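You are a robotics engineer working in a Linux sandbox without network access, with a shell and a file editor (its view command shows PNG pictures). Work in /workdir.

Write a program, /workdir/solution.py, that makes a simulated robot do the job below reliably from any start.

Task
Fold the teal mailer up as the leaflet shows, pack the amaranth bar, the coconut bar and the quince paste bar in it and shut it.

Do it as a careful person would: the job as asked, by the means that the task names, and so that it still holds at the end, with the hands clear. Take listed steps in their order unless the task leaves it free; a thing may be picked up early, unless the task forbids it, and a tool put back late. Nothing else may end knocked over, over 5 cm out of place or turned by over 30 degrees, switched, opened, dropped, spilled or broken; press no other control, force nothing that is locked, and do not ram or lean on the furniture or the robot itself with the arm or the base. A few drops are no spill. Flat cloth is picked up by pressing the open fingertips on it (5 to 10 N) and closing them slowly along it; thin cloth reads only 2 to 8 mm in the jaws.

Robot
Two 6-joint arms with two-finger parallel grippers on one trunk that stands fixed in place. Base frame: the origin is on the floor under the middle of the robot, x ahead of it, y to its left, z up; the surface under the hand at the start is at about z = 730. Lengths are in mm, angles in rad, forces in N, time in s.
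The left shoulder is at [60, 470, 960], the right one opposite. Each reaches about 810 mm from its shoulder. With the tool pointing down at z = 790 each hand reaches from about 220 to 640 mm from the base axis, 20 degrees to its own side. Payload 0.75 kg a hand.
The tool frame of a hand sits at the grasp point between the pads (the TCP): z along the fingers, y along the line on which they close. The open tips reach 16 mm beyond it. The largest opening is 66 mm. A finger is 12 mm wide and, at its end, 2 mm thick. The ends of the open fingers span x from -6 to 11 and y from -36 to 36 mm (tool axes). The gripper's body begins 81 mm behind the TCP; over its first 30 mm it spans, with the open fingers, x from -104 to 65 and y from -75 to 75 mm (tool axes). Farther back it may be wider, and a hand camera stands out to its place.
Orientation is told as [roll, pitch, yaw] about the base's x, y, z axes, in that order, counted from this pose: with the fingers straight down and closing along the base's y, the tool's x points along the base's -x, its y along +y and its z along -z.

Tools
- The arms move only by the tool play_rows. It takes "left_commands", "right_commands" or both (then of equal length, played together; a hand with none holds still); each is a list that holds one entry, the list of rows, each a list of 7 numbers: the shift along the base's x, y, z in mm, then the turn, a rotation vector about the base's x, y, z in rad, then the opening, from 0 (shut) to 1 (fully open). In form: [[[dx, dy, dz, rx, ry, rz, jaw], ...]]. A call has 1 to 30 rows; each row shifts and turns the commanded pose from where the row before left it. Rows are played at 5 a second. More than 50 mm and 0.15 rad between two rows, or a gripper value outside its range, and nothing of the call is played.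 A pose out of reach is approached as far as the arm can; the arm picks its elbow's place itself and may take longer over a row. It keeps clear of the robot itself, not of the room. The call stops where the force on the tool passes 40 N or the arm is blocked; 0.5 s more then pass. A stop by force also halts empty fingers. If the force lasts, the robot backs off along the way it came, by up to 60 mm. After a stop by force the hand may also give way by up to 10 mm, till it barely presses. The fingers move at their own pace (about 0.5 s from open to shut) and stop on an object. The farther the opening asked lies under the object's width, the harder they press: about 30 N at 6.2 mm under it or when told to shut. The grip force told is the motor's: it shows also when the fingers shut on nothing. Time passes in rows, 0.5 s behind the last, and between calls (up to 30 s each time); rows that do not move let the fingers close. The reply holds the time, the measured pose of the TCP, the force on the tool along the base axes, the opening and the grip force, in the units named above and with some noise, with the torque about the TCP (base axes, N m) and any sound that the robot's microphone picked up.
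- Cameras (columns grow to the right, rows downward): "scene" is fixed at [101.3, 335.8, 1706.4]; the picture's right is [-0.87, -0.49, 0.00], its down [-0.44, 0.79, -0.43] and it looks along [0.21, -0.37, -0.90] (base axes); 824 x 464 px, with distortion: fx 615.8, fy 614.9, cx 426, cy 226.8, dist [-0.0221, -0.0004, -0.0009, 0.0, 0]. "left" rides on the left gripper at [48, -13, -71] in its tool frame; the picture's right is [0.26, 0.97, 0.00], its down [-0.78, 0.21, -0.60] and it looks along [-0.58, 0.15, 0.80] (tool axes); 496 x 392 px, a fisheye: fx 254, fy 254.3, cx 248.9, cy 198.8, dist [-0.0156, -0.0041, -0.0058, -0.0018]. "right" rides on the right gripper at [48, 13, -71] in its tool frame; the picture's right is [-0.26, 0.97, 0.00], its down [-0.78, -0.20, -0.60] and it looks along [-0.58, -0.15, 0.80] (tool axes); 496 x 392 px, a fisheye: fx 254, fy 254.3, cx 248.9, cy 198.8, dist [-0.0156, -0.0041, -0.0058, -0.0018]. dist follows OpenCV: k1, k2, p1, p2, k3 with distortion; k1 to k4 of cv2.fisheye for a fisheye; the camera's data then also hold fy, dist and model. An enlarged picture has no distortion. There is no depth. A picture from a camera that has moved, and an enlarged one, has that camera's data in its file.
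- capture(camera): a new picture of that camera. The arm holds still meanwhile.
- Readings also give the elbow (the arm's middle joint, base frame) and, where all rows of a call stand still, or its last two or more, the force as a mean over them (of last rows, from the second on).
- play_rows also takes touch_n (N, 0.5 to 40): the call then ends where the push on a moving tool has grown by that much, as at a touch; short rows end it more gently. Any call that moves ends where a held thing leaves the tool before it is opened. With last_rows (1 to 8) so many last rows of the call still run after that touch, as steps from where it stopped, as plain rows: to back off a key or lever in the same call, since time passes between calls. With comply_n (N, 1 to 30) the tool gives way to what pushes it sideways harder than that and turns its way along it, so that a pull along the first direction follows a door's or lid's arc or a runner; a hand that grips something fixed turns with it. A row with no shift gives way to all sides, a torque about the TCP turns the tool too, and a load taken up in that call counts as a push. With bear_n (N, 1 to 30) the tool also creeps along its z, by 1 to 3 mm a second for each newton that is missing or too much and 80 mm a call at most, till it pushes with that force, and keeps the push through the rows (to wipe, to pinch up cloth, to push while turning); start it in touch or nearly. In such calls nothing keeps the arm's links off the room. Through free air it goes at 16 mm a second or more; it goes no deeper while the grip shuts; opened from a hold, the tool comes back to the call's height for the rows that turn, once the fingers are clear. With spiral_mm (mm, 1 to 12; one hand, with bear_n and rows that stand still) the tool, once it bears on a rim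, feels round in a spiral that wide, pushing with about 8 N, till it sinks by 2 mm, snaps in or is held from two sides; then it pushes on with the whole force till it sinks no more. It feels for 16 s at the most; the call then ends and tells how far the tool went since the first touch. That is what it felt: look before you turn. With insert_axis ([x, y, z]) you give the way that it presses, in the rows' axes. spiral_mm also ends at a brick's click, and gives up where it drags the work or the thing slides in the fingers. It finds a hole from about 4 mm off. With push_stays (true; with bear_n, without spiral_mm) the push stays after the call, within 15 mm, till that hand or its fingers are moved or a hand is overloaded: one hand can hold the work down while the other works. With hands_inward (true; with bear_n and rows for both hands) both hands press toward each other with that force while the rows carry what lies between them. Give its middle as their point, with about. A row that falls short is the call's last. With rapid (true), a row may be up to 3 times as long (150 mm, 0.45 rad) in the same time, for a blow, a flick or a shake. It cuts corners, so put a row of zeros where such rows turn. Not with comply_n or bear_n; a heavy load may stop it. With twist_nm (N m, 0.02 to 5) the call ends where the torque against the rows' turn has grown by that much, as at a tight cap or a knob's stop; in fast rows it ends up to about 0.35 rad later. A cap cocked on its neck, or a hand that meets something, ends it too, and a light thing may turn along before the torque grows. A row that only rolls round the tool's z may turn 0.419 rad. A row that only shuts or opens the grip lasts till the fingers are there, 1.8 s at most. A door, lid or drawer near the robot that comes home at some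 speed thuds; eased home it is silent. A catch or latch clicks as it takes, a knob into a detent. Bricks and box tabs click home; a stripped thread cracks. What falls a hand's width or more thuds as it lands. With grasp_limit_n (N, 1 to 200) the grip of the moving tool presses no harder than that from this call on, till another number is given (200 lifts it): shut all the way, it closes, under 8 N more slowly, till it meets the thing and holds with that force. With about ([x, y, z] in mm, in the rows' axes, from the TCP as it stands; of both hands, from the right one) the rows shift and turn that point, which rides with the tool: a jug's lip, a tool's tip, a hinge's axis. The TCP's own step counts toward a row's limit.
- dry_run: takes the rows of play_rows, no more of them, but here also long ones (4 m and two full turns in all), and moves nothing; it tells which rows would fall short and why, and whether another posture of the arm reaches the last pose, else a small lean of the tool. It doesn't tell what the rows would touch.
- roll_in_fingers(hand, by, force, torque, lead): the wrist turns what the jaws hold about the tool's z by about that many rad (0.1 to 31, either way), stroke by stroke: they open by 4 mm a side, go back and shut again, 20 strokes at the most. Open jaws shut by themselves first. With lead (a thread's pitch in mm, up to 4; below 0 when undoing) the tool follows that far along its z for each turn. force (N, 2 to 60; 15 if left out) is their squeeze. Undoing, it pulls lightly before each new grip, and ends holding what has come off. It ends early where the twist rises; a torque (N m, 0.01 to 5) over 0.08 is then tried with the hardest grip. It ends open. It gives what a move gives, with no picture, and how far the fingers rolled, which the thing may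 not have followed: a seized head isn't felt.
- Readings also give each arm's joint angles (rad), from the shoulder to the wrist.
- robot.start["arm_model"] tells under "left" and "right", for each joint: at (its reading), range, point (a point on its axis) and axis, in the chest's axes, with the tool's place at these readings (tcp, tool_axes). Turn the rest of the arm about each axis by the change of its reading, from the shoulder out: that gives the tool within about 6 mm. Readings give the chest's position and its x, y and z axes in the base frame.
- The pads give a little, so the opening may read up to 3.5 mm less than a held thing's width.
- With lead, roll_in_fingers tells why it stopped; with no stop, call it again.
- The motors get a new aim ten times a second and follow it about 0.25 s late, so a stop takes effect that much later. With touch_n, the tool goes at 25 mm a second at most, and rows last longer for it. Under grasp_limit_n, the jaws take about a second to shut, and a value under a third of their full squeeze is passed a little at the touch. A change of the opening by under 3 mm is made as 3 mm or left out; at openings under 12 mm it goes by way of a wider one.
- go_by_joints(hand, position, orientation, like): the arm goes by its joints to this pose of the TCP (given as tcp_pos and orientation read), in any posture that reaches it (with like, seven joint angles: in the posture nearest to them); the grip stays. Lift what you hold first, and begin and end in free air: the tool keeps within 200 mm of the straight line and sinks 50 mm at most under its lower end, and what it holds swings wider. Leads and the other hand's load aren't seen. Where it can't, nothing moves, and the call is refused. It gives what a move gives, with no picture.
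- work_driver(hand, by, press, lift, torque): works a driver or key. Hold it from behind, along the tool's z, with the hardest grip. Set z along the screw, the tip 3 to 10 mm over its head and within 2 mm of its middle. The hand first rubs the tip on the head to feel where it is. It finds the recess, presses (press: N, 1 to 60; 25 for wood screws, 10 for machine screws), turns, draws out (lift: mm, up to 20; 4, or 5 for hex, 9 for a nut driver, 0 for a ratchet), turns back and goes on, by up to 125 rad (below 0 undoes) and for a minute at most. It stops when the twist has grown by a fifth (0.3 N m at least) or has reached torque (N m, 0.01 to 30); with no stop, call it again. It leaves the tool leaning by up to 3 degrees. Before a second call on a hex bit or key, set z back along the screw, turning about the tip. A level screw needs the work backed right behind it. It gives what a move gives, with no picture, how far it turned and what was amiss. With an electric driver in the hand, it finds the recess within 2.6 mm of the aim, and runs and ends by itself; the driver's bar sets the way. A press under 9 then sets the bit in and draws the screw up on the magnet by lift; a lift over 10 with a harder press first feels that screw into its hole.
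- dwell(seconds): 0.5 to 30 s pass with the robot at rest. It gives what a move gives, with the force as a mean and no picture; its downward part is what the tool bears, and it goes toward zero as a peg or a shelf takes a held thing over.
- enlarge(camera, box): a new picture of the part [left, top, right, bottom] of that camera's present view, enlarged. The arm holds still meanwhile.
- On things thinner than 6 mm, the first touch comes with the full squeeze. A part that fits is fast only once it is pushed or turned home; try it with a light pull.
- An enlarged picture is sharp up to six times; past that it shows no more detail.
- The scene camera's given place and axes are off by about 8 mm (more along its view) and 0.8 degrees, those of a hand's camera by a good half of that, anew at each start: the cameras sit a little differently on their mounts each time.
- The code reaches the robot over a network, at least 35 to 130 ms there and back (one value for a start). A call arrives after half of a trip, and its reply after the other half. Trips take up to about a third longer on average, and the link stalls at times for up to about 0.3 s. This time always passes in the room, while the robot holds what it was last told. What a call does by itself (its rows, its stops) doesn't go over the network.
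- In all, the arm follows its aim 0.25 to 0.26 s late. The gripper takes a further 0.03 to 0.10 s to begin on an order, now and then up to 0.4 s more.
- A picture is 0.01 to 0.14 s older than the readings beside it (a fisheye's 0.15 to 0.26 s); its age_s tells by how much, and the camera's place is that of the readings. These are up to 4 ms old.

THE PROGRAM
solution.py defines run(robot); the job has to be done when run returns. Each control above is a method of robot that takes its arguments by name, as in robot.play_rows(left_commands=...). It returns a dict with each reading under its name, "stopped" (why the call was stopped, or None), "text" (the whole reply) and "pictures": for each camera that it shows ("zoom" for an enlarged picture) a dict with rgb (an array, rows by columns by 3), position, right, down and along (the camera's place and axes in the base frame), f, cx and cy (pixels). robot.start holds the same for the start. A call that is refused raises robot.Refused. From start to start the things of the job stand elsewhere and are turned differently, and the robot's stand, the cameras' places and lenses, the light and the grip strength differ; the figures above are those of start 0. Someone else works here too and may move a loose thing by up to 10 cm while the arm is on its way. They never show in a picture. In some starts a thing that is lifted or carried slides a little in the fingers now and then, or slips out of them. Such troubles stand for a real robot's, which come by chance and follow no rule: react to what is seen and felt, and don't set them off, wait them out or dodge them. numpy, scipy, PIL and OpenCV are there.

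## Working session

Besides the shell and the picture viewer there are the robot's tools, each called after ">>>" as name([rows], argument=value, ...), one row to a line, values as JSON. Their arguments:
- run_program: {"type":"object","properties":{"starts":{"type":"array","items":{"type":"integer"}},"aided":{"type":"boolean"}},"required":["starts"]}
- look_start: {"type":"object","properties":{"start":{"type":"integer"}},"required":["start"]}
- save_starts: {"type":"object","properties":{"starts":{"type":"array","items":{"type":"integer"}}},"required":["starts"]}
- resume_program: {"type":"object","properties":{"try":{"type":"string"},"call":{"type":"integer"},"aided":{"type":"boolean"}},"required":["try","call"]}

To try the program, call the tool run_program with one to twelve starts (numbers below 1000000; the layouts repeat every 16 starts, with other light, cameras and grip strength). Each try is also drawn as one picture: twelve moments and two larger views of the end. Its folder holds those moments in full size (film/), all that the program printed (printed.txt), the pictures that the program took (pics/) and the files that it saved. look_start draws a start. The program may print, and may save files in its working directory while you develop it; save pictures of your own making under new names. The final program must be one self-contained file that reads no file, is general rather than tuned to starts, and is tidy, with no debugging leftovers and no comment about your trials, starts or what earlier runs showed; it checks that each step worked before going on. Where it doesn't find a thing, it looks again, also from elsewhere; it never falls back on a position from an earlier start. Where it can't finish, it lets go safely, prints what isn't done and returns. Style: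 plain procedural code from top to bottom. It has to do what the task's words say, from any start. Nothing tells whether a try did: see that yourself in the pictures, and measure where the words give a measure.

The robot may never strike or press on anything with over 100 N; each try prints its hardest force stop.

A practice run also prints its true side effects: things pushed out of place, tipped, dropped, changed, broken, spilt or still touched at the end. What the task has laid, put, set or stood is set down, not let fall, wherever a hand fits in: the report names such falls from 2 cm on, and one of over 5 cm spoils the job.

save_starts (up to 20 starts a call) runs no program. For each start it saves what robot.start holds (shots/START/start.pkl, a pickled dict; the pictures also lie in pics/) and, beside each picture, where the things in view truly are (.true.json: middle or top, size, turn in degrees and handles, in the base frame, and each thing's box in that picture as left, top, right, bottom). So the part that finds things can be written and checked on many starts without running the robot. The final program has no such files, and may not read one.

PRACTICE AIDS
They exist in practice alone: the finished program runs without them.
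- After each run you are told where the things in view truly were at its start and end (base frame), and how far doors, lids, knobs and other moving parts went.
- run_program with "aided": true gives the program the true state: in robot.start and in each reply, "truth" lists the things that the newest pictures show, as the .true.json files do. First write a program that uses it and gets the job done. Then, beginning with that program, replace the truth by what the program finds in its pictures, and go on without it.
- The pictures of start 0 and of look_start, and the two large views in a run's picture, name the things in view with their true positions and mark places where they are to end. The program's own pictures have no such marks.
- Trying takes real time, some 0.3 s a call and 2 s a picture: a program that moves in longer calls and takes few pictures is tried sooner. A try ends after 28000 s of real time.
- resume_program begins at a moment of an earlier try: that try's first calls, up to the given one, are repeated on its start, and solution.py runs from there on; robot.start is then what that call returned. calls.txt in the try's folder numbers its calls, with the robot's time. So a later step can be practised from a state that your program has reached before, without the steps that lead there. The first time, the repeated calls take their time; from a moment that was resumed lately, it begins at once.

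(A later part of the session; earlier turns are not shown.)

>>> run_program(starts=[60,28,44,76,92,108,124,47,54,56,73], aided=true)

```text
start 60: the program ran to its end; ended at 59 s after 40 calls; force stops 0; side effects: gift ate is still touched; picture: runs/067_start60/film.png
truly, at the start (base frame, mm): teal mailer middle [313.0, -87.0, 731.0], turned -76.0 degrees; amaranth bar middle [416.0, 150.0, 738.0], turned 25.0 degrees; teal mailer inside top [317.0, -86.0, 733.0], turned -76.0 degrees; coconut bar middle [271.0, 211.0, 738.0], turned -177.0 degrees; quince paste bar middle [523.0, 119.0, 738.0], turned -54.0 degrees; teal mailer right outer wall middle [341.0, -197.0, 731.0], turned to -0.0 degrees (shut 90.0, open 0.0); teal mailer right wall top middle [349.0, -229.0, 731.0], turned to -0.0 degrees (shut 90.0, open 0.0); teal mailer right back ear middle [415.0, -167.0, 731.0], turned to 0.0 degrees (shut 90.0, open 0.0); teal mailer right front ear middle [261.0, -206.0, 731.0], turned to -0.0 degrees (shut 90.0, open 0.0); teal mailer back wall middle [392.0, -67.0, 731.0], turned to -0.0 degrees (shut 90.0, open 0.0); teal mailer front wall middle [235.0, -107.0, 731.0], turned to 0.0 degrees (shut 90.0, open 0.0); teal mailer left inner wall middle [270.0, 85.0, 731.0], turned to -0.0 degrees (shut 90.0, open 0.0); teal mailer left back ear middle [365.0, 31.0, 731.0], turned to 0.0 degrees (shut 90.0, open 0.0); teal mailer left lid wing middle [446.0, 43.0, 731.0], turned to 0.0 degrees (shut 90.0, open 0.0); teal mailer right inner wall middle [357.0, -260.0, 731.0], turned to -0.0 degrees (shut 90.0, open 0.0); teal mailer left wall top middle [278.0, 54.0, 731.0], turned to -0.0 degrees (shut 90.0, open 0.0)
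truly, at the end (base frame, mm): teal mailer middle [313.0, -87.0, 731.0], turned -76.0 degrees; amaranth bar middle [416.0, 150.0, 738.0], turned 25.0 degrees; teal mailer inside top [317.0, -86.0, 733.0], turned -76.0 degrees; coconut bar middle [271.0, 211.0, 738.0], turned -177.0 degrees; quince paste bar middle [522.0, 121.0, 746.0], turned -54.0 degrees; teal mailer left lid wing middle [446.0, 43.0, 731.0], turned to 0.0 degrees (shut 90.0, open 0.0); teal mailer tuck flap middle [542.0, -30.0, 731.0], turned to -0.0 degrees (shut 90.0, open 0.0); teal mailer lid middle [469.0, -48.0, 731.0], turned to -0.0 degrees (shut 90.0, open 0.0); teal mailer left back ear middle [365.0, 31.0, 731.0], turned to 0.0 degrees (shut 90.0, open 0.0); mailer leaflet middle [703.0, -8.0, 863.0], turned -96.0 degrees; folded t-shirt middle [333.0, -385.0, 761.0], turned -89.0 degrees; teal mailer back wall middle [392.0, -67.0, 731.0], turned to -0.0 degrees (shut 90.0, open 0.0); folded t-shirt middle [325.0, -393.0, 740.0], turned -91.0 degrees; teal mailer left wall top middle [278.0, 54.0, 731.0], turned to -0.0 degrees (shut 90.0, open 0.0); teal mailer left inner wall middle [270.0, 85.0, 731.0], turned to -0.0 degrees (shut 90.0, open 0.0); teal mailer right inner wall middle [357.0, -260.0, 731.0], turned to -0.0 degrees (shut 90.0, open 0.0)
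truly, parts that move: teal mailer right outer wall turns from 90 (shut) to 0 (open) degrees: -0 at the start, -0 to -0 on the way, -0 at the end; teal mailer right wall top turns from 90 (shut) to 0 (open) degrees: -0 at the start, -0 to -0 on the way, -0 at the end; teal mailer right back ear turns from 90 (shut) to 0 (open) degrees: 0 at the start, 0 to 0 on the way, 0 at the end; teal mailer right front ear turns from 90 (shut) to 0 (open) degrees: -0 at the start, -0 to -0 on the way, -0 at the end; teal mailer back wall turns from 90 (shut) to 0 (open) degrees: -0 at the start, -0 to -0 on the way, -0 at the end; teal mailer front wall turns from 90 (shut) to 0 (open) degrees: 0 at the start, 0 to 0 on the way, 0 at the end; teal mailer left inner wall turns from 90 (shut) to 0 (open) degrees: -0 at the start, -0 to -0 on the way, -0 at the end; teal mailer left back ear turns from 90 (shut) to 0 (open) degrees: 0 at the start, 0 to 0 on the way, 0 at the end

start 28: the program ran to its end; ended at 132 s after 86 calls; force stops 0; side effects: none; picture: runs/067_start28/film.png
truly, at the start (base frame, mm): teal mailer middle [313.0, -87.0, 731.0], turned -76.0 degrees; amaranth bar middle [416.0, 150.0, 738.0], turned 26.0 degrees; teal mailer inside top [317.0, -86.0, 733.0], turned -76.0 degrees; coconut bar middle [271.0, 211.0, 738.0], turned -177.0 degrees; quince paste bar middle [523.0, 119.0, 738.0], turned -54.0 degrees; teal mailer back wall middle [392.0, -67.0, 731.0], turned to -0.0 degrees (shut 90.0, open 0.0); teal mailer right back ear middle [415.0, -167.0, 731.0], turned to 0.0 degrees (shut 90.0, open 0.0); teal mailer right outer wall middle [341.0, -197.0, 731.0], turned to -0.0 degrees (shut 90.0, open 0.0); teal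 mailer front wall middle [235.0, -107.0, 731.0], turned to 0.0 degrees (shut 90.0, open 0.0); teal mailer left back ear middle [365.0, 32.0, 731.0], turned to 0.0 degrees (shut 90.0, open 0.0); teal mailer left outer wall middle [286.0, 22.0, 731.0], turned to -0.0 degrees (shut 90.0, open 0.0); teal mailer lid middle [469.0, -48.0, 731.0], turned to -0.0 degrees (shut 90.0, open 0.0); teal mailer right wall top middle [349.0, -229.0, 731.0], turned to -0.0 degrees (shut 90.0, open 0.0); teal mailer right front ear middle [261.0, -206.0, 731.0], turned to -0.0 degrees (shut 90.0, open 0.0); teal mailer right lid wing middle [492.0, -139.0, 731.0], turned to 0.0 degrees (shut 90.0, open 0.0); teal mailer left front ear middle [211.0, -7.0, 731.0], turned to -0.0 degrees (shut 90.0, open 0.0)
truly, at the end (base frame, mm): teal mailer middle [313.0, -87.0, 731.0], turned -76.0 degrees; amaranth bar middle [416.0, 150.0, 738.0], turned 26.0 degrees; teal mailer inside top [317.0, -86.0, 733.0], turned -76.0 degrees; coconut bar middle [271.0, 211.0, 738.0], turned -177.0 degrees; quince paste bar middle [526.0, 125.0, 738.0], turned -53.0 degrees; folded t-shirt middle [333.0, -385.0, 761.0], turned -89.0 degrees; teal mailer right inner wall middle [357.0, -260.0, 731.0], turned to -0.0 degrees (shut 90.0, open 0.0); folded t-shirt middle [325.0, -393.0, 740.0], turned -91.0 degrees; teal mailer right wall top middle [349.0, -229.0, 731.0], turned to -0.0 degrees (shut 90.0, open 0.0); teal mailer right outer wall middle [341.0, -197.0, 731.0], turned to -0.0 degrees (shut 90.0, open 0.0); teal mailer right front ear middle [261.0, -206.0, 731.0], turned to -0.0 degrees (shut 90.0, open 0.0); teal mailer right back ear middle [415.0, -167.0, 731.0], turned to 0.0 degrees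 (shut 90.0, open 0.0); teal mailer left inner wall middle [270.0, 85.0, 731.0], turned to -0.0 degrees (shut 90.0, open 0.0); teal mailer left wall top middle [278.0, 54.0, 731.0], turned to -0.0 degrees (shut 90.0, open 0.0); teal mailer right lid wing middle [492.0, -139.0, 731.0], turned to 0.0 degrees (shut 90.0, open 0.0); teal mailer left back ear middle [365.0, 32.0, 731.0], turned to 0.0 degrees (shut 90.0, open 0.0)
truly, parts that move: teal mailer back wall turns from 90 (shut) to 0 (open) degrees: -0 at the start, -0 to -0 on the way, -0 at the end; teal mailer right back ear turns from 90 (shut) to 0 (open) degrees: 0 at the start, 0 to 0 on the way, 0 at the end; teal mailer right outer wall turns from 90 (shut) to 0 (open) degrees: -0 at the start, -0 to -0 on the way, -0 at the end; teal mailer front wall turns from 90 (shut) to 0 (open) degrees: 0 at the start, 0 to 0 on the way, 0 at the end; teal mailer left back ear turns from 90 (shut) to 0 (open) degrees: 0 at the start, 0 to 0 on the way, 0 at the end; teal mailer left outer wall turns from 90 (shut) to 0 (open) degrees: -0 at the start, -0 to -0 on the way, -0 at the end; teal mailer lid turns from 90 (shut) to 0 (open) degrees: -0 at the start, -0 to -0 on the way, -0 at the end; teal mailer right wall top turns from 90 (shut) to 0 (open) degrees: -0 at the start, -0 to -0 on the way, -0 at the end

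start 44: the program ran to its end; ended at 125 s after 86 calls; force stops 0; side effects: none; picture: runs/067_start44/film.png
truly, at the start (base frame, mm): teal mailer middle [313.0, -87.0, 731.0], turned -76.0 degrees; amaranth bar middle [416.0, 150.0, 738.0], turned 25.0 degrees; teal mailer inside top [317.0, -86.0, 733.0], turned -76.0 degrees; coconut bar middle [271.0, 211.0, 738.0], turned -177.0 degrees; quince paste bar middle [523.0, 119.0, 738.0], turned -54.0 degrees; teal mailer right outer wall middle [341.0, -197.0, 731.0], turned to -0.0 degrees (shut 90.0, open 0.0); teal mailer right back ear middle [415.0, -167.0, 731.0], turned to 0.0 degrees (shut 90.0, open 0.0); teal mailer back wall middle [392.0, -67.0, 731.0], turned to -0.0 degrees (shut 90.0, open 0.0); teal mailer right wall top middle [349.0, -229.0, 731.0], turned to -0.0 degrees (shut 90.0, open 0.0); teal mailer right front ear middle [261.0, -206.0, 731.0], turned to -0.0 degrees (shut 90.0, open 0.0); teal mailer front wall middle [235.0, -107.0, 731.0], turned to 0.0 degrees (shut 90.0, open 0.0); teal mailer right inner wall middle [357.0, -260.0, 731.0], turned to -0.0 degrees (shut 90.0, open 0.0); teal mailer left inner wall middle [270.0, 85.0, 731.0], turned to -0.0 degrees (shut 90.0, open 0.0); teal mailer right lid wing middle [492.0, -139.0, 731.0], turned to 0.0 degrees (shut 90.0, open 0.0); teal mailer lid middle [469.0, -48.0, 731.0], turned to -0.0 degrees (shut 90.0, open 0.0); teal mailer left outer wall middle [286.0, 22.0, 731.0], turned to -0.0 degrees (shut 90.0, open 0.0)
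truly, at the end (base frame, mm): teal mailer middle [313.0, -87.0, 731.0], turned -76.0 degrees; amaranth bar middle [416.0, 150.0, 738.0], turned 25.0 degrees; teal mailer inside top [317.0, -86.0, 733.0], turned -76.0 degrees; coconut bar middle [271.0, 211.0, 738.0], turned -177.0 degrees; quince paste bar middle [522.0, 121.0, 738.0], turned -54.0 degrees; folded t-shirt middle [333.0, -385.0, 761.0], turned -89.0 degrees; folded t-shirt middle [325.0, -393.0, 740.0], turned -91.0 degrees; teal mailer right inner wall middle [357.0, -260.0, 731.0], turned to -0.0 degrees (shut 90.0, open 0.0); teal mailer right wall top middle [349.0, -229.0, 731.0], turned to -0.0 degrees (shut 90.0, open 0.0); teal mailer right outer wall middle [341.0, -197.0, 731.0], turned to -0.0 degrees (shut 90.0, open 0.0); teal mailer right front ear middle [261.0, -206.0, 731.0], turned to -0.0 degrees (shut 90.0, open 0.0); teal mailer right back ear middle [415.0, -167.0, 731.0], turned to 0.0 degrees (shut 90.0, open 0.0); teal mailer left inner wall middle [270.0, 85.0, 731.0], turned to -0.0 degrees (shut 90.0, open 0.0); teal mailer right lid wing middle [492.0, -139.0, 731.0], turned to 0.0 degrees (shut 90.0, open 0.0); teal mailer left wall top middle [278.0, 54.0, 731.0], turned to -0.0 degrees (shut 90.0, open 0.0); green peg middle [276.0, -543.0, 738.0], turned 2.0 degrees
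truly, parts that move: teal mailer right outer wall turns from 90 (shut) to 0 (open) degrees: -0 at the start, -0 to -0 on the way, -0 at the end; teal mailer right back ear turns from 90 (shut) to 0 (open) degrees: 0 at the start, 0 to 0 on the way, 0 at the end; teal mailer back wall turns from 90 (shut) to 0 (open) degrees: -0 at the start, -0 to -0 on the way, -0 at the end; teal mailer right wall top turns from 90 (shut) to 0 (open) degrees: -0 at the start, -0 to -0 on the way, -0 at the end; teal mailer right front ear turns from 90 (shut) to 0 (open) degrees: -0 at the start, -0 to -0 on the way, -0 at the end; teal mailer front wall turns from 90 (shut) to 0 (open) degrees: 0 at the start, 0 to 0 on the way, 0 at the end; teal mailer right inner wall turns from 90 (shut) to 0 (open) degrees: -0 at the start, -0 to -0 on the way, -0 at the end; teal mailer left inner wall turns from 90 (shut) to 0 (open) degrees: -0 at the start, -0 to -0 on the way, -0 at the end

start 76: the program ran to its end; ended at 129 s after 85 calls; force stops 0; side effects: none; picture: runs/067_start76/film.png
truly, at the start (base frame, mm): teal mailer middle [313.0, -87.0, 731.0], turned -76.0 degrees; amaranth bar middle [416.0, 150.0, 738.0], turned 26.0 degrees; teal mailer inside top [317.0, -86.0, 733.0], turned -76.0 degrees; coconut bar middle [271.0, 211.0, 738.0], turned -177.0 degrees; quince paste bar middle [523.0, 119.0, 738.0], turned -54.0 degrees; teal mailer right outer wall middle [341.0, -197.0, 731.0], turned to -0.0 degrees (shut 90.0, open 0.0); teal mailer right back ear middle [415.0, -167.0, 731.0], turned to 0.0 degrees (shut 90.0, open 0.0); teal mailer right wall top middle [349.0, -229.0, 731.0], turned to -0.0 degrees (shut 90.0, open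 0.0); teal mailer back wall middle [392.0, -67.0, 731.0], turned to -0.0 degrees (shut 90.0, open 0.0); teal mailer right front ear middle [261.0, -206.0, 731.0], turned to -0.0 degrees (shut 90.0, open 0.0); teal mailer front wall middle [235.0, -107.0, 731.0], turned to 0.0 degrees (shut 90.0, open 0.0); teal mailer left inner wall middle [270.0, 85.0, 731.0], turned to -0.0 degrees (shut 90.0, open 0.0); teal mailer left back ear middle [365.0, 32.0, 731.0], turned to 0.0 degrees (shut 90.0, open 0.0); teal mailer right inner wall middle [357.0, -260.0, 731.0], turned to -0.0 degrees (shut 90.0, open 0.0); teal mailer left wall top middle [278.0, 54.0, 731.0], turned to -0.0 degrees (shut 90.0, open 0.0); teal mailer left lid wing middle [446.0, 43.0, 731.0], turned to 0.0 degrees (shut 90.0, open 0.0)
truly, at the end (base frame, mm): teal mailer middle [313.0, -87.0, 731.0], turned -76.0 degrees; amaranth bar middle [416.0, 150.0, 738.0], turned 26.0 degrees; teal mailer inside top [317.0, -86.0, 733.0], turned -76.0 degrees; coconut bar middle [271.0, 211.0, 738.0], turned -177.0 degrees; quince paste bar middle [522.0, 126.0, 738.0], turned -54.0 degrees; folded t-shirt middle [333.0, -385.0, 761.0], turned -89.0 degrees; folded t-shirt middle [325.0, -393.0, 740.0], turned -91.0 degrees; teal mailer right inner wall middle [357.0, -260.0, 731.0], turned to -0.0 degrees (shut 90.0, open 0.0); teal mailer right wall top middle [349.0, -229.0, 731.0], turned to -0.0 degrees (shut 90.0, open 0.0); teal mailer right outer wall middle [341.0, -197.0, 731.0], turned to -0.0 degrees (shut 90.0, open 0.0); teal mailer right front ear middle [261.0, -206.0, 731.0], turned to -0.0 degrees (shut 90.0, open 0.0); teal mailer right back ear middle [415.0, -167.0, 731.0], turned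 to 0.0 degrees (shut 90.0, open 0.0); teal mailer left inner wall middle [270.0, 85.0, 731.0], turned to -0.0 degrees (shut 90.0, open 0.0); teal mailer right lid wing middle [492.0, -139.0, 731.0], turned to 0.0 degrees (shut 90.0, open 0.0); teal mailer left wall top middle [278.0, 54.0, 731.0], turned to -0.0 degrees (shut 90.0, open 0.0); green peg middle [276.0, -543.0, 738.0], turned 2.0 degrees
truly, parts that move: teal mailer right outer wall turns from 90 (shut) to 0 (open) degrees: -0 at the start, -0 to -0 on the way, -0 at the end; teal mailer right back ear turns from 90 (shut) to 0 (open) degrees: 0 at the start, 0 to 0 on the way, 0 at the end; teal mailer right wall top turns from 90 (shut) to 0 (open) degrees: -0 at the start, -0 to -0 on the way, -0 at the end; teal mailer back wall turns from 90 (shut) to 0 (open) degrees: -0 at the start, -0 to -0 on the way, -0 at the end; teal mailer right front ear turns from 90 (shut) to 0 (open) degrees: -0 at the start, -0 to -0 on the way, -0 at the end; teal mailer front wall turns from 90 (shut) to 0 (open) degrees: 0 at the start, 0 to 0 on the way, 0 at the end; teal mailer left inner wall turns from 90 (shut) to 0 (open) degrees: -0 at the start, -0 to -0 on the way, -0 at the end; teal mailer left back ear turns from 90 (shut) to 0 (open) degrees: 0 at the start, 0 to 0 on the way, 0 at the end

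start 92: the program ran to its end; ended at 122 s after 83 calls; force stops 0; side effects: none; picture: runs/067_start92/film.png
truly, at the start (base frame, mm): teal mailer middle [313.0, -87.0, 731.0], turned -76.0 degrees; amaranth bar middle [416.0, 150.0, 738.0], turned 26.0 degrees; teal mailer inside top [317.0, -86.0, 733.0], turned -76.0 degrees; coconut bar middle [271.0, 211.0, 738.0], turned -177.0 degrees; quince paste bar middle [523.0, 119.0, 738.0], turned -54.0 degrees; teal mailer right outer wall middle [341.0, -197.0, 731.0], turned to -0.0 degrees (shut 90.0, open 0.0); teal mailer back wall middle [392.0, -67.0, 731.0], turned to -0.0 degrees (shut 90.0, open 0.0); teal mailer right back ear middle [415.0, -167.0, 731.0], turned to 0.0 degrees (shut 90.0, open 0.0); teal mailer right wall top middle [349.0, -229.0, 731.0], turned to -0.0 degrees (shut 90.0, open 0.0); teal mailer front wall middle [235.0, -107.0, 731.0], turned to 0.0 degrees (shut 90.0, open 0.0); teal mailer right front ear middle [261.0, -206.0, 731.0], turned to -0.0 degrees (shut 90.0, open 0.0); teal mailer right inner wall middle [357.0, -260.0, 731.0], turned to -0.0 degrees (shut 90.0, open 0.0); teal mailer left inner wall middle [270.0, 85.0, 731.0], turned to -0.0 degrees (shut 90.0, open 0.0); teal mailer left back ear middle [365.0, 32.0, 731.0], turned to 0.0 degrees (shut 90.0, open 0.0); teal mailer left lid wing middle [446.0, 43.0, 731.0], turned to 0.0 degrees (shut 90.0, open 0.0); teal mailer left wall top middle [278.0, 54.0, 731.0], turned to -0.0 degrees (shut 90.0, open 0.0)
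truly, at the end (base frame, mm): teal mailer middle [313.0, -87.0, 731.0], turned -76.0 degrees; amaranth bar middle [416.0, 150.0, 738.0], turned 26.0 degrees; teal mailer inside top [317.0, -86.0, 733.0], turned -76.0 degrees; coconut bar middle [271.0, 211.0, 738.0], turned -177.0 degrees; quince paste bar middle [535.0, 193.0, 738.0], turned -53.0 degrees; folded t-shirt middle [333.0, -385.0, 761.0], turned -89.0 degrees; folded t-shirt middle [325.0, -393.0, 740.0], turned -91.0 degrees; teal mailer right inner wall middle [357.0, -260.0, 731.0], turned to -0.0 degrees (shut 90.0, open 0.0); teal mailer right wall top middle [349.0, -229.0, 731.0], turned to -0.0 degrees (shut 90.0, open 0.0); teal mailer right outer wall middle [341.0, -197.0, 731.0], turned to -0.0 degrees (shut 90.0, open 0.0); teal mailer right front ear middle [261.0, -206.0, 731.0], turned to -0.0 degrees (shut 90.0, open 0.0); teal mailer right back ear middle [415.0, -167.0, 731.0], turned to 0.0 degrees (shut 90.0, open 0.0); teal mailer left inner wall middle [270.0, 85.0, 731.0], turned to -0.0 degrees (shut 90.0, open 0.0); teal mailer left wall top middle [278.0, 54.0, 731.0], turned to -0.0 degrees (shut 90.0, open 0.0); teal mailer right lid wing middle [492.0, -139.0, 731.0], turned to 0.0 degrees (shut 90.0, open 0.0); green peg middle [276.0, -543.0, 738.0], turned 2.0 degrees
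truly, parts that move: teal mailer right outer wall turns from 90 (shut) to 0 (open) degrees: -0 at the start, -0 to -0 on the way, -0 at the end; teal mailer back wall turns from 90 (shut) to 0 (open) degrees: -0 at the start, -0 to -0 on the way, -0 at the end; teal mailer right back ear turns from 90 (shut) to 0 (open) degrees: 0 at the start, 0 to 0 on the way, 0 at the end; teal mailer right wall top turns from 90 (shut) to 0 (open) degrees: -0 at the start, -0 to -0 on the way, -0 at the end; teal mailer front wall turns from 90 (shut) to 0 (open) degrees: 0 at the start, 0 to 0 on the way, 0 at the end; teal mailer right front ear turns from 90 (shut) to 0 (open) degrees: -0 at the start, -0 to -0 on the way, -0 at the end; teal mailer right inner wall turns from 90 (shut) to 0 (open) degrees: -0 at the start, -0 to -0 on the way, -0 at the end; teal mailer left inner wall turns from 90 (shut) to 0 (open) degrees: -0 at the start, -0 to -0 on the way, -0 at the end

start 108: the program ran to its end; ended at 123 s after 82 calls; force stops 0; side effects: none; picture: runs/067_start108/film.png
truly, at the start (base frame, mm): teal mailer middle [313.0, -87.0, 731.0], turned -76.0 degrees; amaranth bar middle [416.0, 150.0, 738.0], turned 25.0 degrees; teal mailer inside top [317.0, -86.0, 733.0], turned -76.0 degrees; coconut bar middle [271.0, 211.0, 738.0], turned -177.0 degrees; quince paste bar middle [523.0, 119.0, 738.0], turned -54.0 degrees; teal mailer right outer wall middle [341.0, -197.0, 731.0], turned to -0.0 degrees (shut 90.0, open 0.0); teal mailer right back ear middle [415.0, -167.0, 731.0], turned to 0.0 degrees (shut 90.0, open 0.0); teal mailer right wall top middle [349.0, -229.0, 731.0], turned to -0.0 degrees (shut 90.0, open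 0.0); teal mailer back wall middle [392.0, -67.0, 731.0], turned to -0.0 degrees (shut 90.0, open 0.0); teal mailer right front ear middle [261.0, -206.0, 731.0], turned to -0.0 degrees (shut 90.0, open 0.0); teal mailer front wall middle [235.0, -107.0, 731.0], turned to 0.0 degrees (shut 90.0, open 0.0); teal mailer right inner wall middle [357.0, -260.0, 731.0], turned to -0.0 degrees (shut 90.0, open 0.0); teal mailer right lid wing middle [492.0, -139.0, 731.0], turned to 0.0 degrees (shut 90.0, open 0.0); teal mailer lid middle [469.0, -48.0, 731.0], turned to -0.0 degrees (shut 90.0, open 0.0); teal mailer left outer wall middle [286.0, 22.0, 731.0], turned to -0.0 degrees (shut 90.0, open 0.0); teal mailer left back ear middle [365.0, 31.0, 731.0], turned to 0.0 degrees (shut 90.0, open 0.0)
truly, at the end (base frame, mm): teal mailer middle [313.0, -87.0, 731.0], turned -76.0 degrees; amaranth bar middle [416.0, 150.0, 738.0], turned 25.0 degrees; teal mailer inside top [317.0, -86.0, 733.0], turned -76.0 degrees; coconut bar middle [271.0, 211.0, 738.0], turned -177.0 degrees; quince paste bar middle [514.0, 179.0, 738.0], turned -54.0 degrees; folded t-shirt middle [333.0, -385.0, 761.0], turned -89.0 degrees; folded t-shirt middle [325.0, -393.0, 740.0], turned -91.0 degrees; teal mailer right inner wall middle [357.0, -260.0, 731.0], turned to -0.0 degrees (shut 90.0, open 0.0); teal mailer right wall top middle [349.0, -229.0, 731.0], turned to -0.0 degrees (shut 90.0, open 0.0); teal mailer right outer wall middle [341.0, -197.0, 731.0], turned to -0.0 degrees (shut 90.0, open 0.0); teal mailer right front ear middle [261.0, -206.0, 731.0], turned to -0.0 degrees (shut 90.0, open 0.0); teal mailer right back ear middle [415.0, -167.0, 731.0], turned to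 0.0 degrees (shut 90.0, open 0.0); teal mailer left inner wall middle [270.0, 85.0, 731.0], turned to -0.0 degrees (shut 90.0, open 0.0); teal mailer left wall top middle [278.0, 54.0, 731.0], turned to -0.0 degrees (shut 90.0, open 0.0); teal mailer right lid wing middle [492.0, -139.0, 731.0], turned to 0.0 degrees (shut 90.0, open 0.0); teal mailer left back ear middle [365.0, 31.0, 731.0], turned to 0.0 degrees (shut 90.0, open 0.0)
truly, parts that move: teal mailer right outer wall turns from 90 (shut) to 0 (open) degrees: -0 at the start, -0 to -0 on the way, -0 at the end; teal mailer right back ear turns from 90 (shut) to 0 (open) degrees: 0 at the start, 0 to 0 on the way, 0 at the end; teal mailer right wall top turns from 90 (shut) to 0 (open) degrees: -0 at the start, -0 to -0 on the way, -0 at the end; teal mailer back wall turns from 90 (shut) to 0 (open) degrees: -0 at the start, -0 to -0 on the way, -0 at the end; teal mailer right front ear turns from 90 (shut) to 0 (open) degrees: -0 at the start, -0 to -0 on the way, -0 at the end; teal mailer front wall turns from 90 (shut) to 0 (open) degrees: 0 at the start, 0 to 0 on the way, 0 at the end; teal mailer right inner wall turns from 90 (shut) to 0 (open) degrees: -0 at the start, -0 to -0 on the way, -0 at the end; teal mailer right lid wing turns from 90 (shut) to 0 (open) degrees: 0 at the start, 0 to 0 on the way, 0 at the end

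start 124: the program ran to its end; ended at 124 s after 87 calls; force stops 0; side effects: none; picture: runs/067_start124/film.png
truly, at the start (base frame, mm): teal mailer middle [313.0, -87.0, 731.0], turned -76.0 degrees; amaranth bar middle [416.0, 150.0, 738.0], turned 25.0 degrees; teal mailer inside top [317.0, -86.0, 733.0], turned -76.0 degrees; coconut bar middle [271.0, 211.0, 738.0], turned -177.0 degrees; quince paste bar middle [523.0, 119.0, 738.0], turned -54.0 degrees; teal mailer left inner wall middle [270.0, 85.0, 731.0], turned to -0.0 degrees (shut 90.0, open 0.0); teal mailer left back ear middle [365.0, 31.0, 731.0], turned to 0.0 degrees (shut 90.0, open 0.0); teal mailer left lid wing middle [446.0, 43.0, 731.0], turned to 0.0 degrees (shut 90.0, open 0.0); teal mailer left wall top middle [278.0, 54.0, 731.0], turned to -0.0 degrees (shut 90.0, open 0.0); teal mailer left outer wall middle [286.0, 22.0, 731.0], turned to -0.0 degrees (shut 90.0, open 0.0); teal mailer front wall middle [235.0, -107.0, 731.0], turned to 0.0 degrees (shut 90.0, open 0.0); teal mailer left front ear middle [211.0, -7.0, 731.0], turned to -0.0 degrees (shut 90.0, open 0.0); teal mailer back wall middle [392.0, -67.0, 731.0], turned to -0.0 degrees (shut 90.0, open 0.0); teal mailer right front ear middle [261.0, -206.0, 731.0], turned to -0.0 degrees (shut 90.0, open 0.0); teal mailer right outer wall middle [341.0, -197.0, 731.0], turned to -0.0 degrees (shut 90.0, open 0.0); teal mailer lid middle [469.0, -48.0, 731.0], turned to -0.0 degrees (shut 90.0, open 0.0)
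truly, at the end (base frame, mm): teal mailer middle [313.0, -87.0, 731.0], turned -76.0 degrees; amaranth bar middle [416.0, 150.0, 738.0], turned 25.0 degrees; teal mailer inside top [317.0, -86.0, 733.0], turned -76.0 degrees; coconut bar middle [271.0, 211.0, 738.0], turned -177.0 degrees; quince paste bar middle [521.0, 118.0, 738.0], turned -55.0 degrees; folded t-shirt middle [333.0, -385.0, 761.0], turned -89.0 degrees; teal mailer right inner wall middle [357.0, -260.0, 731.0], turned to -0.0 degrees (shut 90.0, open 0.0); folded t-shirt middle [325.0, -393.0, 740.0], turned -91.0 degrees; teal mailer right wall top middle [349.0, -229.0, 731.0], turned to -0.0 degrees (shut 90.0, open 0.0); teal mailer right outer wall middle [341.0, -197.0, 731.0], turned to -0.0 degrees (shut 90.0, open 0.0); teal mailer right front ear middle [261.0, -206.0, 731.0], turned to -0.0 degrees (shut 90.0, open 0.0); teal mailer right back ear middle [415.0, -167.0, 731.0], turned to 0.0 degrees (shut 90.0, open 0.0); teal mailer left inner wall middle [270.0, 85.0, 731.0], turned to -0.0 degrees (shut 90.0, open 0.0); teal mailer right lid wing middle [492.0, -139.0, 731.0], turned to 0.0 degrees (shut 90.0, open 0.0); teal mailer left wall top middle [278.0, 54.0, 731.0], turned to -0.0 degrees (shut 90.0, open 0.0); teal mailer left back ear middle [365.0, 31.0, 731.0], turned to 0.0 degrees (shut 90.0, open 0.0)
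truly, parts that move: teal mailer left inner wall turns from 90 (shut) to 0 (open) degrees: -0 at the start, -0 to -0 on the way, -0 at the end; teal mailer left back ear turns from 90 (shut) to 0 (open) degrees: 0 at the start, 0 to 0 on the way, 0 at the end; teal mailer left lid wing turns from 90 (shut) to 0 (open) degrees: 0 at the start, 0 to 0 on the way, 0 at the end; teal mailer left wall top turns from 90 (shut) to 0 (open) degrees: -0 at the start, -0 to -0 on the way, -0 at the end; teal mailer left outer wall turns from 90 (shut) to 0 (open) degrees: -0 at the start, -0 to -0 on the way, -0 at the end; teal mailer front wall turns from 90 (shut) to 0 (open) degrees: 0 at the start, 0 to 0 on the way, 0 at the end; teal mailer left front ear turns from 90 (shut) to 0 (open) degrees: -0 at the start, -0 to -0 on the way, -0 at the end; teal mailer back wall turns from 90 (shut) to 0 (open) degrees: -0 at the start, -0 to -0 on the way, -0 at the end

start 47: the program ran to its end; ended at 431 s after 204 calls; force stops 0; side effects: gift box front is still touched; picture: runs/067_start47/film.png
truly, at the start (base frame, mm): teal mailer middle [295.0, -44.0, 731.0], turned -120.0 degrees; amaranth bar middle [446.0, 205.0, 738.0], turned -85.0 degrees; teal mailer inside top [299.0, -46.0, 733.0], turned -120.0 degrees; coconut bar middle [249.0, 225.0, 738.0], turned -98.0 degrees; quince paste bar middle [563.0, 185.0, 738.0], turned 134.0 degrees; teal mailer back wall middle [366.0, -85.0, 731.0], turned to -0.0 degrees (shut 90.0, open 0.0); teal mailer left back ear middle [415.0, 5.0, 731.0], turned to 0.0 degrees (shut 90.0, open 0.0); teal mailer lid middle [435.0, -124.0, 731.0], turned to -0.0 degrees (shut 90.0, open 0.0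); teal mailer left outer wall middle [351.0, 54.0, 731.0], turned to -0.0 degrees (shut 90.0, open 0.0); teal mailer right back ear middle [314.0, -173.0, 731.0], turned to 0.0 degrees (shut 90.0, open 0.0); teal mailer left lid wing middle [481.0, -43.0, 731.0], turned to 0.0 degrees (shut 90.0, open 0.0); teal mailer front wall middle [225.0, -5.0, 731.0], turned to 0.0 degrees (shut 90.0, open 0.0); teal mailer left wall top middle [368.0, 82.0, 731.0], turned to -0.0 degrees (shut 90.0, open 0.0); teal mailer right outer wall middle [239.0, -143.0, 731.0], turned to -0.0 degrees (shut 90.0, open 0.0); teal mailer right lid wing middle [389.0, -205.0, 731.0], turned to 0.0 degrees (shut 90.0, open 0.0); teal mailer left front ear middle [277.0, 84.0, 731.0], turned to -0.0 degrees (shut 90.0, open 0.0)
truly, at the end (base frame, mm): teal mailer middle [365.0, -51.0, 732.0], turned -90.0 degrees; amaranth bar middle [446.0, 205.0, 738.0], turned -85.0 degrees; teal mailer inside top [369.0, -51.0, 733.0], turned -90.0 degrees; coconut bar middle [249.0, 225.0, 738.0], turned -98.0 degrees; quince paste bar middle [563.0, 185.0, 738.0], turned 134.0 degrees; teal mailer front wall middle [312.0, -51.0, 761.0], turned to 86.6 degrees (shut 90.0, open 0.0); teal mailer left front ear middle [312.0, 52.0, 760.0], turned to -0.7 degrees (shut 90.0, open 0.0); teal mailer right wall top middle [364.0, -197.0, 732.0], turned to -0.1 degrees (shut 90.0, open 0.0); teal mailer right front ear middle [311.0, -153.0, 760.0], turned to -0.7 degrees (shut 90.0, open 0.0); teal mailer right inner wall middle [364.0, -229.0, 733.0], turned to 0.0 degrees (shut 90.0, open 0.0); teal mailer right outer wall middle [364.0, -164.0, 732.0], turned to 0.8 degrees (shut 90.0, open 0.0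); teal mailer right back ear middle [406.0, -132.0, 766.0], turned to 89.3 degrees (shut 90.0, open 0.0); teal mailer left outer wall middle [366.0, 62.0, 732.0], turned to 0.8 degrees (shut 90.0, open 0.0); teal mailer right lid wing middle [449.0, -145.0, 835.0], turned to 0.1 degrees (shut 90.0, open 0.0); teal mailer back wall middle [428.0, -52.0, 759.0], turned to 68.0 degrees (shut 90.0, open 0.0); teal mailer left wall top middle [366.0, 95.0, 732.0], turned to 0.3 degrees (shut 90.0, open 0.0)
truly, parts that move: teal mailer back wall turns from 90 (shut) to 0 (open) degrees: -0 at the start, -0 to 95.2 on the way, 68 at the end; teal mailer left back ear turns from 90 (shut) to 0 (open) degrees: 0 at the start, -8.1 to 0 on the way, -1.1 at the end; teal mailer lid turns from 90 (shut) to 0 (open) degrees: -0 at the start, -0.7 to 24.6 on the way, 8.9 at the end; teal mailer left outer wall turns from 90 (shut) to 0 (open) degrees: -0 at the start, -0 to 0.8 on the way, 0.8 at the end; teal mailer right back ear turns from 90 (shut) to 0 (open) degrees: 0 at the start, -1.1 to 149.4 on the way, 89.3 at the end; teal mailer left lid wing turns from 90 (shut) to 0 (open) degrees: 0 at the start, 0 to 0.1 on the way, 0.1 at the end; teal mailer front wall turns from 90 (shut) to 0 (open) degrees: 0 at the start, 0 to 139 on the way, 86.6 at the end; teal mailer left wall top turns from 90 (shut) to 0 (open) degrees: -0 at the start, -0.1 to 0.3 on the way, 0.3 at the end

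start 54: the program ran to its end; ended at 418 s after 203 calls; force stops 0; side effects: gift box front is still touched; picture: runs/067_start54/film.png
truly, at the start (base frame, mm): teal mailer middle [335.0, -59.0, 731.0], turned -71.0 degrees; amaranth bar middle [461.0, 186.0, 738.0], turned 88.0 degrees; teal mailer inside top [339.0, -57.0, 733.0], turned -71.0 degrees; coconut bar middle [308.0, 216.0, 738.0], turned -100.0 degrees; quince paste bar middle [589.0, 168.0, 738.0], turned 136.0 degrees; teal mailer back wall middle [412.0, -32.0, 731.0], turned to -0.0 degrees (shut 90.0, open 0.0); teal mailer front wall middle [259.0, -85.0, 731.0], turned to 0.0 degrees (shut 90.0, open 0.0); teal mailer left outer wall middle [299.0, 48.0, 731.0], turned to -0.0 degrees (shut 90.0, open 0.0); teal mailer right outer wall middle [372.0, -166.0, 731.0], turned to -0.0 degrees (shut 90.0, open 0.0); teal mailer left back ear middle [377.0, 64.0, 731.0], turned to 0.0 degrees (shut 90.0, open 0.0); teal mailer right back ear middle [444.0, -130.0, 731.0], turned to 0.0 degrees (shut 90.0, open 0.0); teal mailer left front ear middle [227.0, 12.0, 731.0], turned to -0.0 degrees (shut 90.0, open 0.0); teal mailer right front ear middle [294.0, -181.0, 731.0], turned to -0.0 degrees (shut 90.0, open 0.0); teal mailer left wall top middle [288.0, 79.0, 731.0], turned to -0.0 degrees (shut 90.0, open 0.0); teal mailer lid middle [487.0, -6.0, 731.0], turned to -0.0 degrees (shut 90.0, open 0.0); teal mailer right wall top middle [383.0, -197.0, 731.0], turned to -0.0 degrees (shut 90.0, open 0.0)
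truly, at the end (base frame, mm): teal mailer middle [363.0, -29.0, 732.0], turned -89.0 degrees; amaranth bar middle [461.0, 186.0, 738.0], turned 88.0 degrees; teal mailer inside top [367.0, -29.0, 733.0], turned -89.0 degrees; coconut bar middle [554.0, 257.0, 738.0], turned 1.0 degrees; quince paste bar middle [589.0, 168.0, 738.0], turned 136.0 degrees; teal mailer front wall middle [310.0, -29.0, 761.0], turned to 86.6 degrees (shut 90.0, open 0.0); teal mailer left front ear middle [308.0, 73.0, 760.0], turned to -0.6 degrees (shut 90.0, open 0.0); teal mailer right front ear middle [311.0, -132.0, 760.0], turned to -0.6 degrees (shut 90.0, open 0.0); teal mailer right wall top middle [365.0, -175.0, 732.0], turned to -0.0 degrees (shut 90.0, open 0.0); teal mailer right outer wall middle [364.0, -142.0, 732.0], turned to 0.8 degrees (shut 90.0, open 0.0); teal mailer right inner wall middle [365.0, -207.0, 733.0], turned to 0.0 degrees (shut 90.0, open 0.0); teal mailer right back ear middle [405.0, -108.0, 766.0], turned to 89.9 degrees (shut 90.0, open 0.0); teal mailer right lid wing middle [448.0, -121.0, 836.0], turned to 0.1 degrees (shut 90.0, open 0.0); teal mailer left outer wall middle [362.0, 84.0, 732.0], turned to 0.7 degrees (shut 90.0, open 0.0); teal mailer back wall middle [425.0, -28.0, 759.0], turned to 68.8 degrees (shut 90.0, open 0.0); teal mailer left back ear middle [424.0, 74.0, 758.0], turned to -1.1 degrees (shut 90.0, open 0.0)
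truly, parts that move: teal mailer back wall turns from 90 (shut) to 0 (open) degrees: -0 at the start, -0 to 94.7 on the way, 68.8 at the end; teal mailer front wall turns from 90 (shut) to 0 (open) degrees: 0 at the start, 0 to 139.4 on the way, 86.6 at the end; teal mailer left outer wall turns from 90 (shut) to 0 (open) degrees: -0 at the start, -0 to 0.7 on the way, 0.7 at the end; teal mailer right outer wall turns from 90 (shut) to 0 (open) degrees: -0 at the start, -0 to 0.8 on the way, 0.8 at the end; teal mailer left back ear turns from 90 (shut) to 0 (open) degrees: 0 at the start, -7.6 to 0 on the way, -1.1 at the end; teal mailer right back ear turns from 90 (shut) to 0 (open) degrees: 0 at the start, -1.2 to 150.4 on the way, 89.9 at the end; teal mailer left front ear turns from 90 (shut) to 0 (open) degrees: -0 at the start, -9.5 to -0 on the way, -0.6 at the end; teal mailer right front ear turns from 90 (shut) to 0 (open) degrees: -0 at the start, -9.5 to -0 on the way, -0.6 at the end

start 56: the program ran to its end; ended at 504 s after 260 calls; force stops 0; side effects: gift box front is still touched; picture: runs/067_start56/film.png
truly, at the start (base frame, mm): teal mailer middle [353.0, -95.0, 731.0], turned -106.0 degrees; amaranth bar middle [435.0, 161.0, 738.0], turned -10.0 degrees; teal mailer inside top [357.0, -96.0, 733.0], turned -106.0 degrees; coconut bar middle [302.0, 189.0, 738.0], turned 3.0 degrees; quince paste bar middle [572.0, 83.0, 738.0], turned -107.0 degrees; teal mailer front wall middle [276.0, -74.0, 731.0], turned to 0.0 degrees (shut 90.0, open 0.0); teal mailer back wall middle [432.0, -117.0, 731.0], turned to -0.0 degrees (shut 90.0, open 0.0); teal mailer right outer wall middle [323.0, -204.0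, 731.0], turned to -0.0 degrees (shut 90.0, open 0.0); teal mailer right front ear middle [249.0, -173.0, 731.0], turned to -0.0 degrees (shut 90.0, open 0.0); teal mailer left outer wall middle [384.0, 14.0, 731.0], turned to -0.0 degrees (shut 90.0, open 0.0); teal mailer left front ear middle [304.0, 25.0, 731.0], turned to -0.0 degrees (shut 90.0, open 0.0); teal mailer right back ear middle [402.0, -215.0, 731.0], turned to 0.0 degrees (shut 90.0, open 0.0); teal mailer right wall top middle [314.0, -236.0, 731.0], turned to -0.0 degrees (shut 90.0, open 0.0); teal mailer left back ear middle [458.0, -18.0, 731.0], turned to 0.0 degrees (shut 90.0, open 0.0); teal mailer left inner wall middle [401.0, 76.0, 731.0], turned to -0.0 degrees (shut 90.0, open 0.0); teal mailer left wall top middle [393.0, 45.0, 731.0], turned to -0.0 degrees (shut 90.0, open 0.0)
truly, at the end (base frame, mm): teal mailer middle [361.0, -46.0, 732.0], turned -90.0 degrees; amaranth bar middle [414.0, 200.0, 738.0], turned 0.0 degrees; teal mailer inside top [365.0, -46.0, 733.0], turned -90.0 degrees; coconut bar middle [650.0, 202.0, 738.0], turned -1.0 degrees; quince paste bar middle [546.0, 202.0, 738.0], turned -2.0 degrees; teal mailer front wall middle [307.0, -46.0, 761.0], turned to 86.3 degrees (shut 90.0, open 0.0); teal mailer left front ear middle [307.0, 57.0, 760.0], turned to -0.5 degrees (shut 90.0, open 0.0); teal mailer right back ear middle [417.0, -148.0, 759.0], turned to -1.2 degrees (shut 90.0, open 0.0); teal mailer right lid wing middle [421.0, -139.0, 840.0], turned to 0.1 degrees (shut 90.0, open 0.0); teal mailer right inner wall middle [360.0, -223.0, 732.0], turned to 0.0 degrees (shut 90.0, open 0.0); teal mailer right wall top middle [360.0, -191.0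, 732.0], turned to -0.1 degrees (shut 90.0, open 0.0); teal mailer left outer wall middle [361.0, 67.0, 732.0], turned to 0.2 degrees (shut 90.0, open 0.0); teal mailer right outer wall middle [360.0, -159.0, 732.0], turned to 0.0 degrees (shut 90.0, open 0.0); teal mailer back wall middle [417.0, -46.0, 761.0], turned to 80.8 degrees (shut 90.0, open 0.0); teal mailer left back ear middle [417.0, 57.0, 759.0], turned to -1.2 degrees (shut 90.0, open 0.0); teal mailer left wall top middle [361.0, 100.0, 732.0], turned to 0.2 degrees (shut 90.0, open 0.0)
truly, parts that move: teal mailer front wall turns from 90 (shut) to 0 (open) degrees: 0 at the start, 0 to 139.9 on the way, 86.3 at the end; teal mailer back wall turns from 90 (shut) to 0 (open) degrees: -0 at the start, -0 to 94.2 on the way, 80.8 at the end; teal mailer right outer wall turns from 90 (shut) to 0 (open) degrees: -0 at the start, -0 to 0.1 on the way, 0 at the end; teal mailer right front ear turns from 90 (shut) to 0 (open) degrees: -0 at the start, -10.6 to -0 on the way, -0.5 at the end; teal mailer left outer wall turns from 90 (shut) to 0 (open) degrees: -0 at the start, -0 to 0.3 on the way, 0.2 at the end; teal mailer left front ear turns from 90 (shut) to 0 (open) degrees: -0 at the start, -10.6 to -0 on the way, -0.5 at the end; teal mailer right back ear turns from 90 (shut) to 0 (open) degrees: 0 at the start, -1.2 to 0.1 on the way, -1.2 at the end; teal mailer right wall top turns from 90 (shut) to 0 (open) degrees: -0 at the start, -0.1 to -0 on the way, -0.1 at the end
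make room on the table: the coconut bar is not in the fingers
fold the right back ear: the right camera does not see the mailer as it should lie
fold the right back ear: the right camera does not see the mailer as it should lie

start 73: the program ran to its end; ended at 471 s after 235 calls; force stops 0; side effects: gift box front is still touched; picture: runs/067_start73/film.png
truly, at the start (base frame, mm): teal mailer middle [394.0, -193.0, 731.0], turned -84.0 degrees; amaranth bar middle [535.0, 47.0, 738.0], turned 80.0 degrees; teal mailer inside top [398.0, -193.0, 733.0], turned -84.0 degrees; coconut bar middle [418.0, 49.0, 738.0], turned -9.0 degrees; quince paste bar middle [642.0, 87.0, 738.0], turned 117.0 degrees; teal mailer right outer wall middle [406.0, -306.0, 731.0], turned to -0.0 degrees (shut 90.0, open 0.0); teal mailer right back ear middle [484.0, -287.0, 731.0], turned to 0.0 degrees (shut 90.0, open 0.0); teal mailer right wall top middle [409.0, -338.0, 731.0], turned to -0.0 degrees (shut 90.0, open 0.0); teal mailer right front ear middle [325.0, -303.0, 731.0], turned to -0.0 degrees (shut 90.0, open 0.0); teal mailer back wall middle [475.0, -185.0, 731.0], turned to -0.0 degrees (shut 90.0, open 0.0); teal mailer right inner wall middle [413.0, -370.0, 731.0], turned to -0.0 degrees (shut 90.0, open 0.0); teal mailer front wall middle [314.0, -202.0, 731.0], turned to 0.0 degrees (shut 90.0, open 0.0); teal mailer right lid wing middle [563.0, -269.0, 731.0], turned to 0.0 degrees (shut 90.0, open 0.0); teal mailer lid middle [553.0, -176.0, 731.0], turned to -0.0 degrees (shut 90.0, open 0.0); folded t-shirt middle [433.0, -485.0, 761.0], turned -89.0 degrees; teal mailer left back ear middle [462.0, -83.0, 731.0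], turned to 0.0 degrees (shut 90.0, open 0.0)
truly, at the end (base frame, mm): teal mailer middle [363.0, -32.0, 732.0], turned -90.0 degrees; amaranth bar middle [504.0, 133.0, 738.0], turned 88.0 degrees; teal mailer inside top [367.0, -32.0, 733.0], turned -90.0 degrees; coconut bar middle [642.0, 86.0, 754.0], turned -70.0 degrees; quince paste bar middle [642.0, 87.0, 738.0], turned 117.0 degrees; teal mailer front wall middle [309.0, -32.0, 761.0], turned to 85.3 degrees (shut 90.0, open 0.0); teal mailer left front ear middle [309.0, 70.0, 759.0], turned to -0.6 degrees (shut 90.0, open 0.0); teal mailer right wall top middle [363.0, -178.0, 732.0], turned to -0.0 degrees (shut 90.0, open 0.0); teal mailer right front ear middle [309.0, -134.0, 759.0], turned to -0.6 degrees (shut 90.0, open 0.0); teal mailer right inner wall middle [363.0, -210.0, 732.0], turned to 0.0 degrees (shut 90.0, open 0.0); teal mailer right outer wall middle [363.0, -145.0, 732.0], turned to 0.3 degrees (shut 90.0, open 0.0); teal mailer right back ear middle [404.0, -113.0, 766.0], turned to 87.6 degrees (shut 90.0, open 0.0); teal mailer right lid wing middle [448.0, -125.0, 835.0], turned to 0.1 degrees (shut 90.0, open 0.0); teal mailer left outer wall middle [363.0, 81.0, 732.0], turned to 0.2 degrees (shut 90.0, open 0.0); teal mailer back wall middle [426.0, -32.0, 759.0], turned to 68.1 degrees (shut 90.0, open 0.0); teal mailer left wall top middle [363.0, 114.0, 732.0], turned to 0.3 degrees (shut 90.0, open 0.0)
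truly, parts that move: teal mailer right outer wall turns from 90 (shut) to 0 (open) degrees: -0 at the start, -0 to 0.3 on the way, 0.3 at the end; teal mailer right back ear turns from 90 (shut) to 0 (open) degrees: 0 at the start, -1.1 to 146.7 on the way, 87.6 at the end; teal mailer right wall top turns from 90 (shut) to 0 (open) degrees: -0 at the start, -0.1 to -0 on the way, -0 at the end; teal mailer right front ear turns from 90 (shut) to 0 (open) degrees: -0 at the start, -7.5 to -0 on the way, -0.6 at the end; teal mailer back wall turns from 90 (shut) to 0 (open) degrees: -0 at the start, -0 to 94.4 on the way, 68.1 at the end; teal mailer right inner wall turns from 90 (shut) to 0 (open) degrees: -0 at the start, -0 to 0.1 on the way, 0 at the end; teal mailer front wall turns from 90 (shut) to 0 (open) degrees: 0 at the start, 0 to 138.4 on the way, 85.3 at the end; teal mailer right lid wing turns from 90 (shut) to 0 (open) degrees: 0 at the start, 0 to 0.1 on the way, 0.1 at the end
make room on the table: the amaranth bar is not in the fingers
```

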